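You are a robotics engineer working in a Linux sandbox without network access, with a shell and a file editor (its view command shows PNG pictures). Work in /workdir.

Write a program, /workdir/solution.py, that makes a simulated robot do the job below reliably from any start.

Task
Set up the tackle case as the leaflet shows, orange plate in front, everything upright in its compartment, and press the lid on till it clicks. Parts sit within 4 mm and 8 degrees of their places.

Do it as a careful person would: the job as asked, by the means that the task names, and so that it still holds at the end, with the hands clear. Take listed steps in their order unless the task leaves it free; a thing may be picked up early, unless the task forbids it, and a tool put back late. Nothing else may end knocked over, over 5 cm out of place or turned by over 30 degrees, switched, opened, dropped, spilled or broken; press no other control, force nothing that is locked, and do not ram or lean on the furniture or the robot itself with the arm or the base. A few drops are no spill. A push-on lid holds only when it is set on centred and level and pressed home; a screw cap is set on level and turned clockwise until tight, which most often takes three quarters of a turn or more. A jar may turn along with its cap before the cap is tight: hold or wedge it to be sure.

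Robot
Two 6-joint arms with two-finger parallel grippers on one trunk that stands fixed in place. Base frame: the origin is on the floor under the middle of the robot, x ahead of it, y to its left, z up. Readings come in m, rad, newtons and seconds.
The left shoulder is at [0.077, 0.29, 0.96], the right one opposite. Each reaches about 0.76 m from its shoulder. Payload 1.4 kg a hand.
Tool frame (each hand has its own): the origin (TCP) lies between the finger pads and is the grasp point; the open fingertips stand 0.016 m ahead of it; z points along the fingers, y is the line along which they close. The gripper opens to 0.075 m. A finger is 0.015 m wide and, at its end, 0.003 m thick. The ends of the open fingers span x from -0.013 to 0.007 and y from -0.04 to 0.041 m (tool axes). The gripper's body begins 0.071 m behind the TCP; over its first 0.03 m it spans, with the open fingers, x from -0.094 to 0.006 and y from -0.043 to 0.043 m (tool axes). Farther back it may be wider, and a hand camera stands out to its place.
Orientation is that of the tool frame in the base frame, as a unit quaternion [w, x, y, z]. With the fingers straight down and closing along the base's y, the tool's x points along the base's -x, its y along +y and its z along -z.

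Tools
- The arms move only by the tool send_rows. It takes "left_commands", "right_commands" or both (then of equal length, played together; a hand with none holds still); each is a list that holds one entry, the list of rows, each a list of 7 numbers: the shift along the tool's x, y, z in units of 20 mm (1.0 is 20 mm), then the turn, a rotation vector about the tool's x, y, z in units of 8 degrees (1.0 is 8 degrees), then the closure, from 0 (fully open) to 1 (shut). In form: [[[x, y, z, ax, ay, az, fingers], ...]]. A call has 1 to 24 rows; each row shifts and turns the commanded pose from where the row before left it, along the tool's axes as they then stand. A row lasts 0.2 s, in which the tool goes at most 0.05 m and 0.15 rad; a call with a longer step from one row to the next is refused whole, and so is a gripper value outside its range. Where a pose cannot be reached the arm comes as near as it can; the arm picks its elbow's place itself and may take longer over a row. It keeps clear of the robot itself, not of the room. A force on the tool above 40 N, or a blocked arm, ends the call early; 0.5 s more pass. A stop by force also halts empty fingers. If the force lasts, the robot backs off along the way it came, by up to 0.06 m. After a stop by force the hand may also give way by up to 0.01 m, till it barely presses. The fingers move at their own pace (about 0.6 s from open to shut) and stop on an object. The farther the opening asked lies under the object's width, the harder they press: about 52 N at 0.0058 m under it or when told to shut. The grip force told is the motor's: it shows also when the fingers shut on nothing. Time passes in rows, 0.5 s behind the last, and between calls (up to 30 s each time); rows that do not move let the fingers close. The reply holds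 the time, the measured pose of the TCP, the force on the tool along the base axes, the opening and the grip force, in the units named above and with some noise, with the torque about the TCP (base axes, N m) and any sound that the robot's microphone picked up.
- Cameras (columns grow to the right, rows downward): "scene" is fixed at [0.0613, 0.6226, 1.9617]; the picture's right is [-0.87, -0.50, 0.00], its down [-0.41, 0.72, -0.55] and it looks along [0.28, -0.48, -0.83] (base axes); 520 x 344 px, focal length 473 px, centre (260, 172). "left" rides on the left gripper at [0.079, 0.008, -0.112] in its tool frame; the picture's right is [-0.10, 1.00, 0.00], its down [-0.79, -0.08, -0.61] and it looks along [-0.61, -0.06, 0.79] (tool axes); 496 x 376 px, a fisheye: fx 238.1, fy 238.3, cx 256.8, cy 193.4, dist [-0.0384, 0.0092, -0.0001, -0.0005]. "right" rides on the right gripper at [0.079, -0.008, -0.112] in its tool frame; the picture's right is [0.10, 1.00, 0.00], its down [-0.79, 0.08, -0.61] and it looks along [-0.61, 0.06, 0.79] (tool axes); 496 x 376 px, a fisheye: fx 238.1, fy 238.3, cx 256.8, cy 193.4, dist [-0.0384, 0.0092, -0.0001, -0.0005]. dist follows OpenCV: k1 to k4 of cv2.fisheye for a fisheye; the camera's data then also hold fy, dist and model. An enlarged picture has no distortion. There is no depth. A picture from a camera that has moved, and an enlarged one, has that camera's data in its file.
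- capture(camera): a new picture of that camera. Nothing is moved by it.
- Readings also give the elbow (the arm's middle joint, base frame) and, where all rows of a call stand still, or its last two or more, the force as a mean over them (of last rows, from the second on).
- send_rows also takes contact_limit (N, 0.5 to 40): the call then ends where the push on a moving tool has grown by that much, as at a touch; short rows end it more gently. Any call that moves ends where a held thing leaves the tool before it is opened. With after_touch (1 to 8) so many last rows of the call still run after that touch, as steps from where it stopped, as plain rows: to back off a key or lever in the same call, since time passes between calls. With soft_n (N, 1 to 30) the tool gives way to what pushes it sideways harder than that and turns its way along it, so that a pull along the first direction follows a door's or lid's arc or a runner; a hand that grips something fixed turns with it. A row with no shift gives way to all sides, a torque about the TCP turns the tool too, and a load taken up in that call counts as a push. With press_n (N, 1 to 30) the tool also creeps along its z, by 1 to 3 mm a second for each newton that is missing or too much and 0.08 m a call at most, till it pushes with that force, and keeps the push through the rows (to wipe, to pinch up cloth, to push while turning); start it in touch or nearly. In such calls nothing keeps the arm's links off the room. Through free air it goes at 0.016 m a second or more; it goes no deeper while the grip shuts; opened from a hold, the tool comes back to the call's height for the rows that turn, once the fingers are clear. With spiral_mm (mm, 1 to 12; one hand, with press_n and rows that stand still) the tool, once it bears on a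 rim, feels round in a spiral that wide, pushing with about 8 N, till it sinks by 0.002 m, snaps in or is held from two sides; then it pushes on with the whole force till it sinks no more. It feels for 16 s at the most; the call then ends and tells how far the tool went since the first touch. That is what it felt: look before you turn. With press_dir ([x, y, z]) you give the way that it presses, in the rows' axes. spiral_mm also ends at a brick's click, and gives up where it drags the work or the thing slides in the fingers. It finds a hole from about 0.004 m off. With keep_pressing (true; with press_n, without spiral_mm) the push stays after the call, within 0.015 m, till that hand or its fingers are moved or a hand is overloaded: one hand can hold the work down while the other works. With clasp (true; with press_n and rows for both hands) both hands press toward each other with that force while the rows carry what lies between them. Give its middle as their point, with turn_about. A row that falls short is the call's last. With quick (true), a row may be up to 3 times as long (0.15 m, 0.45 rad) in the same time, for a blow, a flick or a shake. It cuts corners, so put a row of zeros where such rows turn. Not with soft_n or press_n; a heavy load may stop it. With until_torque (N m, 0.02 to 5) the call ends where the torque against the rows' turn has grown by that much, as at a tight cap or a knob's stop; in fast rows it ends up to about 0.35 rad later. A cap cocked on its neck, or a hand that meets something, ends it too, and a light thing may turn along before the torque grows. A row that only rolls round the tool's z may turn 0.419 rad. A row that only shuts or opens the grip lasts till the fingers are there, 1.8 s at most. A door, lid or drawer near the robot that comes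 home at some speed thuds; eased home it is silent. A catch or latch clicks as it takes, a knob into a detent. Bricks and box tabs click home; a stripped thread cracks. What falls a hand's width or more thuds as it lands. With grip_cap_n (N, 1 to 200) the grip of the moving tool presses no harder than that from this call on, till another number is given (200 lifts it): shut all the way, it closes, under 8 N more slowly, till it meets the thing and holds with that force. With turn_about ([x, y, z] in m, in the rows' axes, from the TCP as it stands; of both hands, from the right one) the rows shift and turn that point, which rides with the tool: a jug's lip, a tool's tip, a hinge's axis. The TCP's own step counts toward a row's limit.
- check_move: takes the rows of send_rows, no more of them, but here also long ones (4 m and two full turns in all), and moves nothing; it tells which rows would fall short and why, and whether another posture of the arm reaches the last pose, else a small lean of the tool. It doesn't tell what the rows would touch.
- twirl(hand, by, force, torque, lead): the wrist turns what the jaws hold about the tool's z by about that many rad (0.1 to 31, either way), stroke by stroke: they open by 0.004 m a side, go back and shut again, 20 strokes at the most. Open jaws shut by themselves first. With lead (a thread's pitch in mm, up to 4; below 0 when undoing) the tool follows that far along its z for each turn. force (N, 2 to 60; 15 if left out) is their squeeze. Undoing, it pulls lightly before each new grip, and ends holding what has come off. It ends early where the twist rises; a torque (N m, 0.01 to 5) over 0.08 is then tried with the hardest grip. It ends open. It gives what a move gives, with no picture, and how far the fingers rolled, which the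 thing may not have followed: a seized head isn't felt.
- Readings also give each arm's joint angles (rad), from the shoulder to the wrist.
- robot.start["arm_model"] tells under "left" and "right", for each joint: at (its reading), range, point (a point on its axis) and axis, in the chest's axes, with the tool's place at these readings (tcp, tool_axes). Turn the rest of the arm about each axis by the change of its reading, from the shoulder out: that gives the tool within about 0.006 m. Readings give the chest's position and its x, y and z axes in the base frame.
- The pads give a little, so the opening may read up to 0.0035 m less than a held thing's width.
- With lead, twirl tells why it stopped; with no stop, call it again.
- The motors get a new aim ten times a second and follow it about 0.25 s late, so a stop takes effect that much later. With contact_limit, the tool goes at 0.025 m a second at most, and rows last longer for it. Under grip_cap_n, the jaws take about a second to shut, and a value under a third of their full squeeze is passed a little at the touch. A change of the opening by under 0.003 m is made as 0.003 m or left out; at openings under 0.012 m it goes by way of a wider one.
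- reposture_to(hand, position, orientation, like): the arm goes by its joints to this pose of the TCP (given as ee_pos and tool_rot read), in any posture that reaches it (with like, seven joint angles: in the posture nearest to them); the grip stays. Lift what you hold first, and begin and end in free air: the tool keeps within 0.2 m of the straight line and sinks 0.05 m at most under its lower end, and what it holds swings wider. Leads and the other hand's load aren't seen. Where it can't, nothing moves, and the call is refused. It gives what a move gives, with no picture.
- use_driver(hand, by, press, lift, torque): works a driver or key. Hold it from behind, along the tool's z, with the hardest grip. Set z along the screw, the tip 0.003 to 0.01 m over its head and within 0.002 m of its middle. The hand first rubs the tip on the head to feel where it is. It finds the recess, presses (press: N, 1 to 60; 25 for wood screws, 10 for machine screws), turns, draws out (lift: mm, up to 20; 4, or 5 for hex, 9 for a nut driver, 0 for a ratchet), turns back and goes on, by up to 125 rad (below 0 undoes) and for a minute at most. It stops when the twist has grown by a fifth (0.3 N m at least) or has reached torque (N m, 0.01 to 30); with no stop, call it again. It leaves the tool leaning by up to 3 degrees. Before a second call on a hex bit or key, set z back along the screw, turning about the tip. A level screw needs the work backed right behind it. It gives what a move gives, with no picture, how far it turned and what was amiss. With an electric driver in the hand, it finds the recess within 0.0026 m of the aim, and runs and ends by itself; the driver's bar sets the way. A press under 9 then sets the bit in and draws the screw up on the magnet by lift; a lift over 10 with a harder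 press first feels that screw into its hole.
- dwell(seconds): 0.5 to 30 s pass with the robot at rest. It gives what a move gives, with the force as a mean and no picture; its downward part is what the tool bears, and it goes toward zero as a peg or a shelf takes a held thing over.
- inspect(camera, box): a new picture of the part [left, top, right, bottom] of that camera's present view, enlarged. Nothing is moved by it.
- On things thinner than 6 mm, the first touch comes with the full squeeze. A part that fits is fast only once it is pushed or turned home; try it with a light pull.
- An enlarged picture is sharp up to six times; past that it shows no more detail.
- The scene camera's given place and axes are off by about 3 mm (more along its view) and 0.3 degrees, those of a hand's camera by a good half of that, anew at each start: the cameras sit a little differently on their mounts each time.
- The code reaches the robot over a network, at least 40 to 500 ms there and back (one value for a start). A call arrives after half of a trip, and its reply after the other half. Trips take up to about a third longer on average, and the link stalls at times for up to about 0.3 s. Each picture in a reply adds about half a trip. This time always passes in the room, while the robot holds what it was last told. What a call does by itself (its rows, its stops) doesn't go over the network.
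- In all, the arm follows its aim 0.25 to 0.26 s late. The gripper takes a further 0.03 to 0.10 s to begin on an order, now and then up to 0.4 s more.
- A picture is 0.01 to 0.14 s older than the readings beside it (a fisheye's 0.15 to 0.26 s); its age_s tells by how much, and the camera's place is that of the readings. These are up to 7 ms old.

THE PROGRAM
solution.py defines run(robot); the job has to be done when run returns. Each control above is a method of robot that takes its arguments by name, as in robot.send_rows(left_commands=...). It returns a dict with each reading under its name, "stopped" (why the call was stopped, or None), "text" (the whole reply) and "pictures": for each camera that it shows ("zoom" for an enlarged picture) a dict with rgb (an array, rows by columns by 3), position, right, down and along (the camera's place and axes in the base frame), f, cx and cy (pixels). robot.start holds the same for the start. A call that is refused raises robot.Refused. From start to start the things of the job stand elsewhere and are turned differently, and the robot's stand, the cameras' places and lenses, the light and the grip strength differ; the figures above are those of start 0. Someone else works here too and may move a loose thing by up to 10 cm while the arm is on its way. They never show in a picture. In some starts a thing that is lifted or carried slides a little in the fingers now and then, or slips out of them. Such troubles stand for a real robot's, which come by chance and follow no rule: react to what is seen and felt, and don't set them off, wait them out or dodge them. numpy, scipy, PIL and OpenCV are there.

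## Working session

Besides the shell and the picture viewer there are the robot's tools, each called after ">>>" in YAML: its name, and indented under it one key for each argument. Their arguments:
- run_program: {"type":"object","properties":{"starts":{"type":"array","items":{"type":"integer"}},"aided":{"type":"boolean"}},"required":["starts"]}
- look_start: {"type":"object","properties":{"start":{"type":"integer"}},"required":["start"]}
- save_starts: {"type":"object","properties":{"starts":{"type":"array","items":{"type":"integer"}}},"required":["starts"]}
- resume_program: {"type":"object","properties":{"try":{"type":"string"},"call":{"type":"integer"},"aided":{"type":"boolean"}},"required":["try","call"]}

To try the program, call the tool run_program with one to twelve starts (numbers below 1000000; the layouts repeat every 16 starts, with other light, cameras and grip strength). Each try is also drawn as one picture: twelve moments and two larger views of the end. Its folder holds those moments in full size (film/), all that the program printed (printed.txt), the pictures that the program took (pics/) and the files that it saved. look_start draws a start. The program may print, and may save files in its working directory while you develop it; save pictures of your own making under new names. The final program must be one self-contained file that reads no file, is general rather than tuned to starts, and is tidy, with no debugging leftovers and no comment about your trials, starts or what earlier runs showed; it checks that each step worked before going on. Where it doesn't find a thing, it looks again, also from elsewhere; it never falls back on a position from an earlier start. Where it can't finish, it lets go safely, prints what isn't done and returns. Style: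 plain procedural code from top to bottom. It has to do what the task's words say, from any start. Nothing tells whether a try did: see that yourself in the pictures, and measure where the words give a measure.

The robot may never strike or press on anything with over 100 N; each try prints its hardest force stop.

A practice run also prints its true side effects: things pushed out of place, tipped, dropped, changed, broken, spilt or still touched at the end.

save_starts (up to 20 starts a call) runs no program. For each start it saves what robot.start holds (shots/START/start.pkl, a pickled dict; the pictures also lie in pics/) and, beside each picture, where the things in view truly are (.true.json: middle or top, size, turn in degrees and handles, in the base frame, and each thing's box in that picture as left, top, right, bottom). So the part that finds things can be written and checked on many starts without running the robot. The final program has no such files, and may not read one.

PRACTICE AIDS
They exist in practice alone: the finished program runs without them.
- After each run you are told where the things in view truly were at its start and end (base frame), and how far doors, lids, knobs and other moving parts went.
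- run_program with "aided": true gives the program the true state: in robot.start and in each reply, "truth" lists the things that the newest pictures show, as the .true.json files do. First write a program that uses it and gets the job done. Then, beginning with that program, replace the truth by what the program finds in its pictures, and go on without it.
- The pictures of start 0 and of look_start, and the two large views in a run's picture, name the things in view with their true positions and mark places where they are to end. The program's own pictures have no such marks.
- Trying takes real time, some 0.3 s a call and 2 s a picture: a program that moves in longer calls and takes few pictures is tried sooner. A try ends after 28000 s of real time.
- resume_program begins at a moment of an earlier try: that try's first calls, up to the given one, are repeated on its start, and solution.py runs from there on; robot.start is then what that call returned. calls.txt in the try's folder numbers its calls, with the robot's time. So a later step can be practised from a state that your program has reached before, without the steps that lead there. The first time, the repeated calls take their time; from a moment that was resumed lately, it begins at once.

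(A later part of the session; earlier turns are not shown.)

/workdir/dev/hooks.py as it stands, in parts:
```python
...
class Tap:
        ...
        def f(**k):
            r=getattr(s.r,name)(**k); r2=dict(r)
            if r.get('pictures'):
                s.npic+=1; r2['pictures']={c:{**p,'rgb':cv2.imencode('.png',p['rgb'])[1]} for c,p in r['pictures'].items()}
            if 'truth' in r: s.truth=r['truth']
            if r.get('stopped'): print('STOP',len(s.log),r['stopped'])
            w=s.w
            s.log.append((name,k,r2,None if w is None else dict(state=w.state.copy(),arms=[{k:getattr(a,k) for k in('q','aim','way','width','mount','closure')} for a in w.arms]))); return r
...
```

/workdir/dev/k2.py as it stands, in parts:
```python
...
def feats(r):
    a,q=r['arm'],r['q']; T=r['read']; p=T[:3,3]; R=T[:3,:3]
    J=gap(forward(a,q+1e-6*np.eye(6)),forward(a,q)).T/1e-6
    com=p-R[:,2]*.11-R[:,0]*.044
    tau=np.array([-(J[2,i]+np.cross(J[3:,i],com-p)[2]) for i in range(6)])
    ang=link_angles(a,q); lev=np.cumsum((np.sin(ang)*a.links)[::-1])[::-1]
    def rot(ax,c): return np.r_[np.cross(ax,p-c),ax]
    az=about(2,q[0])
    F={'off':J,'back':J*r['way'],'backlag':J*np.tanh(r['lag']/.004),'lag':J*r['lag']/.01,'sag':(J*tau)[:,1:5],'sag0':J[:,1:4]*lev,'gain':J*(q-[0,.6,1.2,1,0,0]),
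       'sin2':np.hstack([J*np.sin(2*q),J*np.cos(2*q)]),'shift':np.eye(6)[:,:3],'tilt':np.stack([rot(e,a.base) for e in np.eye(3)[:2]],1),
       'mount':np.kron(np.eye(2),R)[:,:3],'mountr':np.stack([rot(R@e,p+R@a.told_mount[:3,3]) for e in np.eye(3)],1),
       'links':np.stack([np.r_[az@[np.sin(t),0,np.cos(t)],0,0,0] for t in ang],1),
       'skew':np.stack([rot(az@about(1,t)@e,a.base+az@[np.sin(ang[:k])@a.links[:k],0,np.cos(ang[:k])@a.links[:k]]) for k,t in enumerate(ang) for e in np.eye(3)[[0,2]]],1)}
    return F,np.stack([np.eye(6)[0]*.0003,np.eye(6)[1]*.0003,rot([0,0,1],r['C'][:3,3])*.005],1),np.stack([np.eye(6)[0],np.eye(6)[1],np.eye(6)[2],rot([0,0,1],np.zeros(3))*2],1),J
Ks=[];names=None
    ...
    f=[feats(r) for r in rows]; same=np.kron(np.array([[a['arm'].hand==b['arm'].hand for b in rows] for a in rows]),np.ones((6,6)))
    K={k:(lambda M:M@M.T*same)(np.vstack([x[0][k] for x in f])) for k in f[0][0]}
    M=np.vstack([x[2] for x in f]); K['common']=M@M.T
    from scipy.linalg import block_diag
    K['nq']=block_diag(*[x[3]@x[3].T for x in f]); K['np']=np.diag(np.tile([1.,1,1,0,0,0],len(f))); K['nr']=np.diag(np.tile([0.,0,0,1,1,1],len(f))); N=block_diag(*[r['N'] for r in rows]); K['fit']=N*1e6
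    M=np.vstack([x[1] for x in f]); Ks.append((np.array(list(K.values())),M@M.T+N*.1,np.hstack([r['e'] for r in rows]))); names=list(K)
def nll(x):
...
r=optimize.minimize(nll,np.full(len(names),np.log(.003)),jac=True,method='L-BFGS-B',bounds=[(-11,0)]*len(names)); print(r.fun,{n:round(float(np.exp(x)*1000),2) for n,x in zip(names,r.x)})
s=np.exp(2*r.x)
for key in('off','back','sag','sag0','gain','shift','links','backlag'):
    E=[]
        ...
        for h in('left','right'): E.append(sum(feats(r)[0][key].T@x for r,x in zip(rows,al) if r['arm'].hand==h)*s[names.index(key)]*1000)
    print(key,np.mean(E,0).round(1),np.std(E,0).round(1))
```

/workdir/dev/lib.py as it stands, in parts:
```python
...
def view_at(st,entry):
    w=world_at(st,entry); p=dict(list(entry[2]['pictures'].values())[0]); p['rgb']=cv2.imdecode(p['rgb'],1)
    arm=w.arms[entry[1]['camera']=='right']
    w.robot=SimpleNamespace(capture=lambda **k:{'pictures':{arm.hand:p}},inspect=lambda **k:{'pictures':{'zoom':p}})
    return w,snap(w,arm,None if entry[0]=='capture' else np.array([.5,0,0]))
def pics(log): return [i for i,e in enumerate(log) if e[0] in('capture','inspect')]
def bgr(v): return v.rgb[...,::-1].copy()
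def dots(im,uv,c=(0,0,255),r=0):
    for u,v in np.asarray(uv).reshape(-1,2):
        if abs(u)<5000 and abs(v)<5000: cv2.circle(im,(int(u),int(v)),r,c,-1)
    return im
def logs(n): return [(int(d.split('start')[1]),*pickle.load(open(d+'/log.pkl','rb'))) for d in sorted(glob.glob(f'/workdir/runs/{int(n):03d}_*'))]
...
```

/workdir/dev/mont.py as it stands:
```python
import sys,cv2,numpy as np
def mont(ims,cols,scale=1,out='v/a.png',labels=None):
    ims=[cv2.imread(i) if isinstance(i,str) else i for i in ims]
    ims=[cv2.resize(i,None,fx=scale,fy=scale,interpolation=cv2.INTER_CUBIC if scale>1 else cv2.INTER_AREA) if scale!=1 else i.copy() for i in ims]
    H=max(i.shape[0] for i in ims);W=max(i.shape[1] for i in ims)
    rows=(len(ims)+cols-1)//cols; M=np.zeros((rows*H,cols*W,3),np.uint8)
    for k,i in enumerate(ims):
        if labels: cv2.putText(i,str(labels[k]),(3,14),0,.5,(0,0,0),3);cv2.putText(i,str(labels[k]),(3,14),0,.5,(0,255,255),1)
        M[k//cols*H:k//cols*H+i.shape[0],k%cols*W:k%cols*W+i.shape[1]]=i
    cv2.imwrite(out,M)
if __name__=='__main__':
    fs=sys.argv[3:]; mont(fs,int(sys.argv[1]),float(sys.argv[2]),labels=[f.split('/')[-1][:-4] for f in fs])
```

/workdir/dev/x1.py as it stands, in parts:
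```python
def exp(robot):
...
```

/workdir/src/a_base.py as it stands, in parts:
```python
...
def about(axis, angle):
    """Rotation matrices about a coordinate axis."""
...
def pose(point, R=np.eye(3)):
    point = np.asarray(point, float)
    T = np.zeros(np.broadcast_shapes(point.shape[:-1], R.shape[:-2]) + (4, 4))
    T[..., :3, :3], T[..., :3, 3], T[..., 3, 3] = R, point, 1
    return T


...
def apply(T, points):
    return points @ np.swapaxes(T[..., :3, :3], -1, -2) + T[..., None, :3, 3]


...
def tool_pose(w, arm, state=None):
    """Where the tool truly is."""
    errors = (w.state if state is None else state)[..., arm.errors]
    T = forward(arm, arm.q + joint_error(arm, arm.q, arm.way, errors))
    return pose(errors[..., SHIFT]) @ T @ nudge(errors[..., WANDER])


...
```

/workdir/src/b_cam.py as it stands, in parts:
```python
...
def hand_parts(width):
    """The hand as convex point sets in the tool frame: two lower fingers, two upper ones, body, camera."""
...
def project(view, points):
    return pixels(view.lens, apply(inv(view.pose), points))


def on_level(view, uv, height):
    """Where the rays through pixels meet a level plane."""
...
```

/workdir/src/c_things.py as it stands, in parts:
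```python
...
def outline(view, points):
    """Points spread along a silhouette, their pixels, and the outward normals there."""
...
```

```bash
cd /workdir; python3 - <<'E'
s=open('dev/k2.py').read()
s=s.replace("    return F,","""    cam=p+R@a.told_mount[:3,3]; F['focal']=np.r_[(r['C'][:3,3]-cam),0,0,0][:,None]
    for k in('backlag','lag','sag0','sin2','skew','gain'): F.pop(k)
    for k in('off','links','shift','tilt','mount'):
        M=F.pop(k)
        if k=='mount': M=np.kron(np.eye(2),R@a.told_mount[:3,:3])[:,:3]
        for i in range(M.shape[1]): F[k+str(i)]=M[:,i:i+1]
    F['_back']=F['back']; F['_sag']=F['sag']
    F['Cx'],F['Cy'],F['Cz']=np.eye(6)[:3,:,None]
    for n,e in zip('xyz',np.eye(3)): F['Cr'+n]=rot(e,np.array([0,0,.96]))[:,None]
    return F,""")
s=s.replace("M@M.T*same)","M@M.T*(1 if k[0]=='C' else same))").replace("    M=np.vstack([x[2] for x in f]); K['common']=M@M.T\n","")
s=s.replace("for k in f[0][0]}","for k in f[0][0] if k[0]!='_'}")
s=s.replace("np.hstack([r['e'] for r in rows])","np.hstack([r['e']-x[0]['back']@MB-x[0]['sag']@MS for r,x in zip(rows,f)])").replace("Ks=[];","MB=np.array([-2.7,-.2,-.9,-1,-.3,-1.1])/1e3;MS=np.array([28,18,30,10])/1e3;Ks=[];")
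s=s.replace("('off','back','sag','sag0','gain','shift','links','backlag')","('back','sag','off0','off1','off2','off3','off4','off5','links0','links1','links2','focal','Cx','Cz','Cry','tilt0','tilt1','shift0','shift1','shift2')")
s=s.replace("    print(key,np.mean(E,0).round(1),np.std(E,0).round(1))","    print(key,np.mean(E,0).round(1),np.std(E,0).round(1),end='; ')")
open('dev/k2.py','w').write(s)
E
python3 dev/k2.py
```

```text
-6129.615931267261 {'back': 0.11, 'sag': 7.5, 'mountr': 2.08, 'focal': 1.81, 'off0': 7.36, 'off1': 8.79, 'off2': 7.21, 'off3': 43.62, 'off4': 18.72, 'off5': 37.0, 'links0': 2.07, 'links1': 0.02, 'links2': 0.02, 'shift0': 8.17, 'shift1': 2.68, 'shift2': 0.05, 'tilt0': 2.64, 'tilt1': 5.3, 'mount0': 1.06, 'mount1': 0.9, 'mount2': 2.66, 'Cx': 10.59, 'Cy': 0.35, 'Cz': 1.28, 'Crx': 0.22, 'Cry': 7.49, 'Crz': 0.1, 'nq': 0.02, 'np': 0.42, 'nr': 0.03, 'fit': 1.08}
back [-0. -0.  0. -0. -0. -0.] [0. 0. 0. 0. 0. 0.]; sag [-3.3  1.2  1.1  0.1] [4.9 2.  1.5 0.4]; off0 [0.7] [6.8]; off1 [-5.2] [5.8]; off2 [2.4] [5.]; off3 [21.7] [37.7]; off4 [4.4] [18.1]; off5 [4.8] [36.6]; links0 [-0.5] [1.7]; links1 [0.] [0.]; links2 [-0.] [0.]; focal [0.2] [1.]; Cx [3.5] [10.]; Cz [0.3] [0.5]; Cry [-2.3] [7.7]; tilt0 [0.5] [2.2]; tilt1 [-0.8] [3.9]; shift0 [2.1] [6.]; shift1 [0.] [2.2]; shift2 [0.] [0.]; 
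```

```bash
cd /workdir; cat > dev/t.py <<'E'
from lib import *
ims=[]
for s,st,log in logs(14)[:4]:
    for i in pics(log):
        if log[i][0]=='inspect' and (log[i][1]['box'][2]-log[i][1]['box'][0])<170 and log[i-1][0]=='capture' and log[i+1 if i+1<len(log) else i][0]!='capture' and (i==pics(log)[-1] or i==pics(log)[8]):
            w,v=view_at(st,log[i]); im=bgr(v); T=tool_pose(w,v.arm)
            for p in hand_parts(v.arm.width)[:2]:
                dots(im,outline(v,apply(T,p))[1],(0,0,255))
            ims.append(np.hstack([im[210:330,30:130],im[210:330,390:490]]))
mont(ims,4,2.3,out='v/b.png')
ims=[]
for s,st,log in logs(14):
    i=[i for i in pics(log) if log[i][0]=='inspect'][0]; w,v=view_at(st,log[i]); ims.append(bgr(v)[::-1,::-1][60:400])
mont(ims,4,.95)
E
python3 dev/t.py
```

```text
(no output)
```

View /workdir/v/b.png

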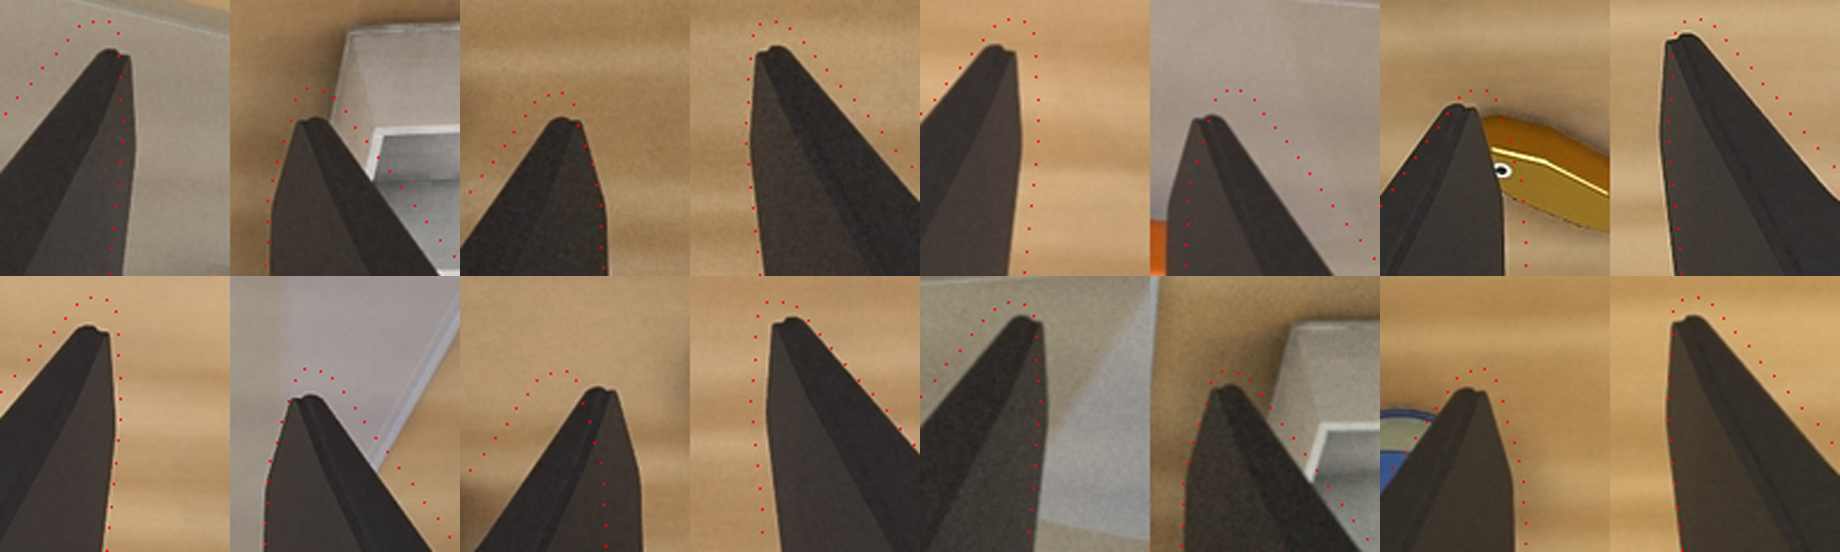

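View /workdir/v/a.png

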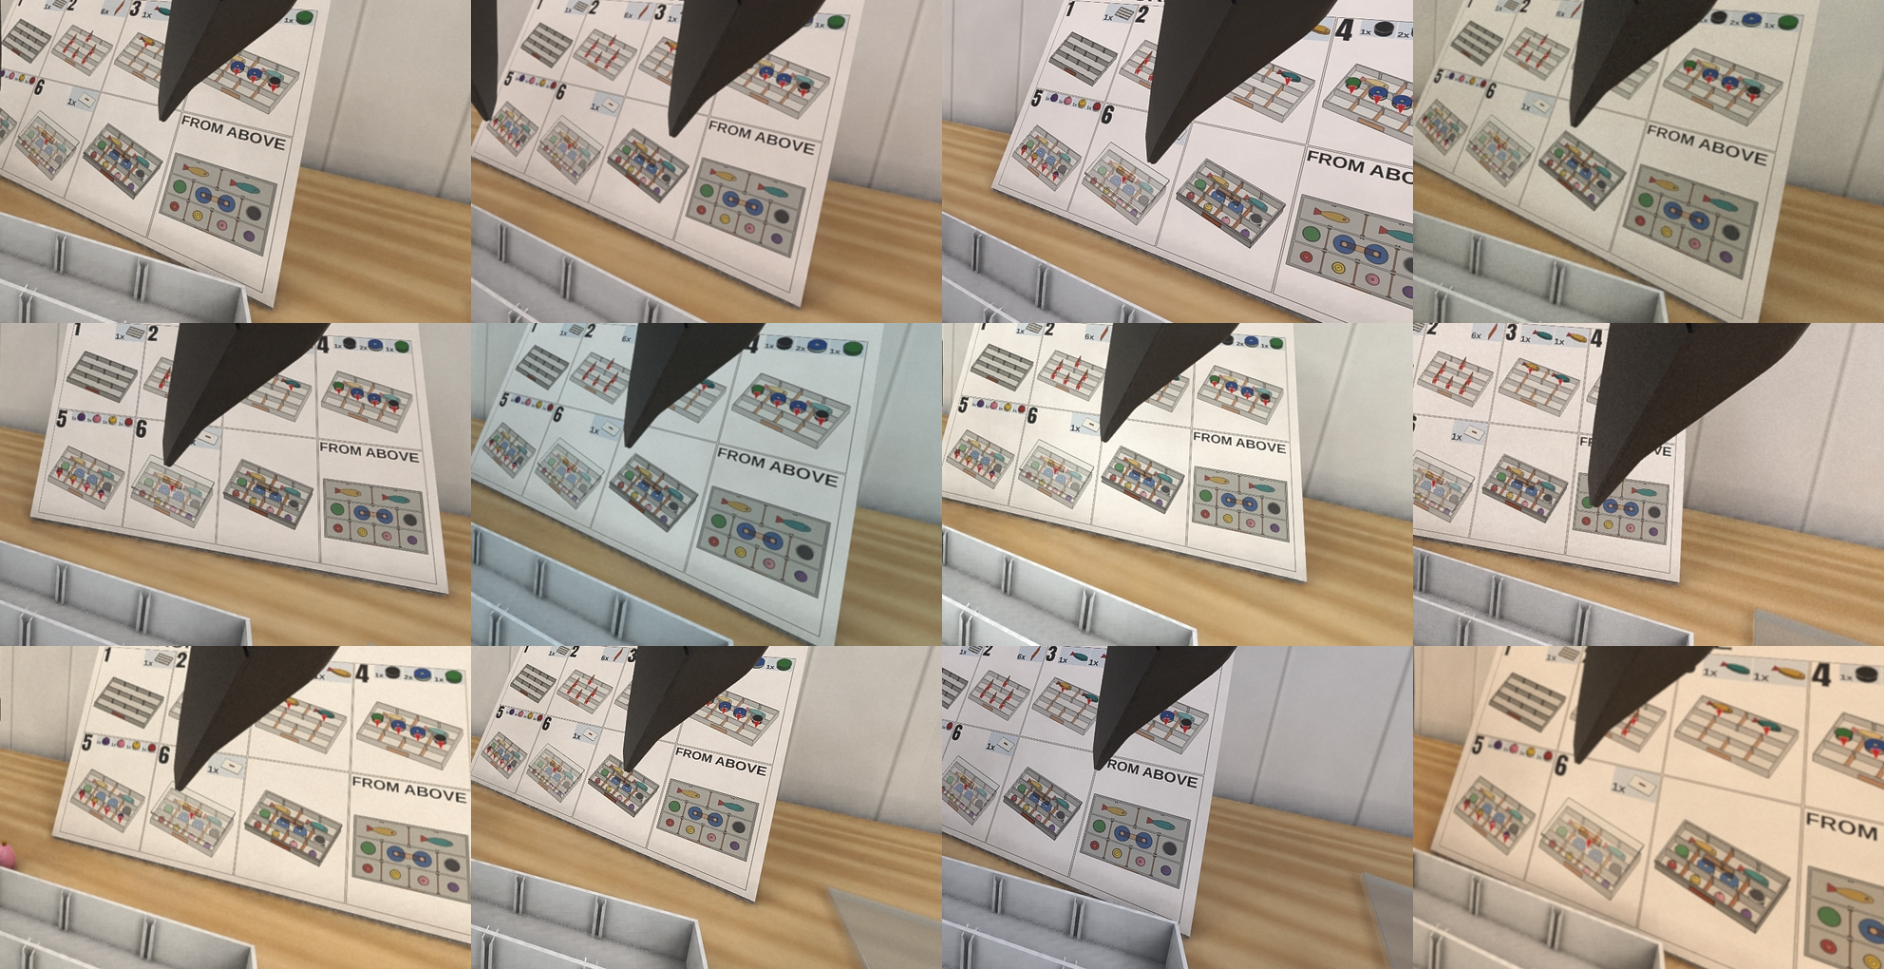

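```bash
cd /workdir; cat > dev/t.py <<'E'
from lib import *
def tips(v,T,ref):
    out=[]
    for s in(-1,1):
        uv=project(v,apply(T,np.array([ref*[1,s,1]])))[0]; u,vv=uv.astype(int); r=12
        d=np.clip((4.55-v.log[vv-r:vv+r,u-r:u+r,0])/.4,0,1)
        win=v.log[vv-r:vv+r,u-r:u+r,0]; lo=np.percentile(win,10); hi=np.median(win[:4]); 
        if hi-lo<.6: out.append([np.nan]*2); continue
        d=np.clip((np.exp(hi)-np.exp(win))/(np.exp(hi)-np.exp(lo))*2-.5,0,1); lab=ndimage.label(d>.1)[0]; d*=lab==lab[-1,d[-1].argmax()]
        c=np.cumsum(d.sum(1)); wt=np.clip((14-(c-d.sum(1)))/np.maximum(d.sum(1),1e-6),0,1)[:,None]*d
        out.append(np.array(ndimage.center_of_mass(wt))[::-1]+[u-r+.5,vv-r+.5])
    return np.array(out)
allp=[]
for s,st,log in logs(14):
    for h in('left','right'):
        C=[];P=[]
        for i in pics(log):
            if log[i][1]['camera']!=h: continue
            w,v=view_at(st,log[i]); L=v.log; a=L[...,0]-L[...,1]; b=L[...,2]-L[...,1]
            wood=(a-b>.35)&(a-b<.8)&(L[...,0]>4.7)&(v.blind==0); f=cv2.erode(v.blind,np.ones((25,25)))>0; f&=(L[...,1]>3.3)&(L[...,1]<4.4)
            C.append([np.median(a[wood]),np.median(b[wood]),np.median(L[...,0][wood]),np.median(a[f]),np.median(b[f]),np.median(L[...,0][f])])
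            if log[i][0]=='capture':
                T=tool_pose(w,v.arm); uv=tips(v,T,np.array([.004,.039,.015]))
                v.pose=pose([0,0,0],about(1,np.pi))@v.arm.mount; X=on_level(v,uv,-.015)*[-1,1,-1]; P.append(X[:,:2].ravel())
        C=np.array(C); P=np.array(P)*1000; allp.append(np.nanmedian(P,0))
        if s%2: print(s,h[0],np.median(C,0).round(2),C.std(0).round(2),'|',np.nanmedian(P,0).round(1),np.nanstd(P,0).round(2))
allp=np.array(allp); print(allp[::2].mean(0),allp[1::2].mean(0),allp.std(0))
E
python3 dev/t.py
```

```text
33 l [ 0.19 -0.31  5.1   0.04 -0.02  3.88] [0.   0.01 0.07 0.02 0.03 0.08] | [  5.1 -41.3   5.1  38.3] [0.15 0.27 0.07 0.05]
33 r [ 0.22 -0.32  5.19  0.08 -0.03  4.  ] [0.   0.01 0.05 0.02 0.03 0.06] | [  3.6 -41.1   3.5  37.2] [0.16 0.16 0.22 0.1 ]
35 l [ 0.23 -0.43  5.19  0.08 -0.14  3.96] [0.   0.01 0.05 0.02 0.03 0.05] | [  4.6 -40.6   4.6  39. ] [0.3  0.25 0.17 0.04]
35 r [ 0.19 -0.38  5.07  0.04 -0.07  3.88] [0.   0.01 0.04 0.02 0.03 0.04] | [  4.8 -38.6   4.9  39. ] [0.29 0.13 0.71 0.36]
37 l [ 0.22 -0.33  5.05  0.07 -0.03  3.83] [0.01 0.01 0.05 0.02 0.03 0.05] | [  7.3 -41.1   5.5  40. ] [1.32 1.75 0.07 0.03]
37 r [ 0.11 -0.29  5.02 -0.06  0.02  3.78] [0.   0.01 0.04 0.02 0.03 0.04] | [  4.5 -38.6   4.3  39.8] [2.27 0.89 0.16 0.09]
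39 l [ 0.2  -0.31  5.16  0.06 -0.02  3.93] [0.   0.01 0.1  0.02 0.03 0.1 ] | [  6.9 -39.4   7.1  40. ] [0.13 0.67 0.67 1.3 ]
39 r [ 0.22 -0.32  5.17  0.07 -0.03  4.01] [0.   0.01 0.09 0.02 0.03 0.08] | [  7.3 -42.    7.6  37.6] [0.46 0.84 0.39 1.26]
41 l [ 0.21 -0.34  5.19  0.06 -0.04  3.93] [0.   0.01 0.09 0.02 0.03 0.09] | [  4.1 -38.7   4.2  39.4] [1.45 0.77 1.83 1.67]
41 r [ 0.2  -0.33  5.14  0.04 -0.02  3.94] [0.   0.01 0.06 0.02 0.03 0.08] | [  6.4 -38.7   6.5  38.5] [0.12 0.07 1.82 0.21]
43 l [ 0.24 -0.41  5.1   0.11 -0.12  3.86] [0.   0.01 0.07 0.02 0.03 0.06] | [  6.7 -38.6   7.2  39.8] [0.08 0.19 1.09 0.84]
43 r [ 0.27 -0.42  5.26  0.15 -0.15  4.08] [0.   0.01 0.04 0.02 0.03 0.08] | [  5.6 -39.5   5.8  40.2] [0.33 1.58 2.68 0.78]
[  5.424 -38.907   5.382  39.689] [  4.973 -39.461   5.101  39.063] [1.149 1.531 1.171 0.925]
```

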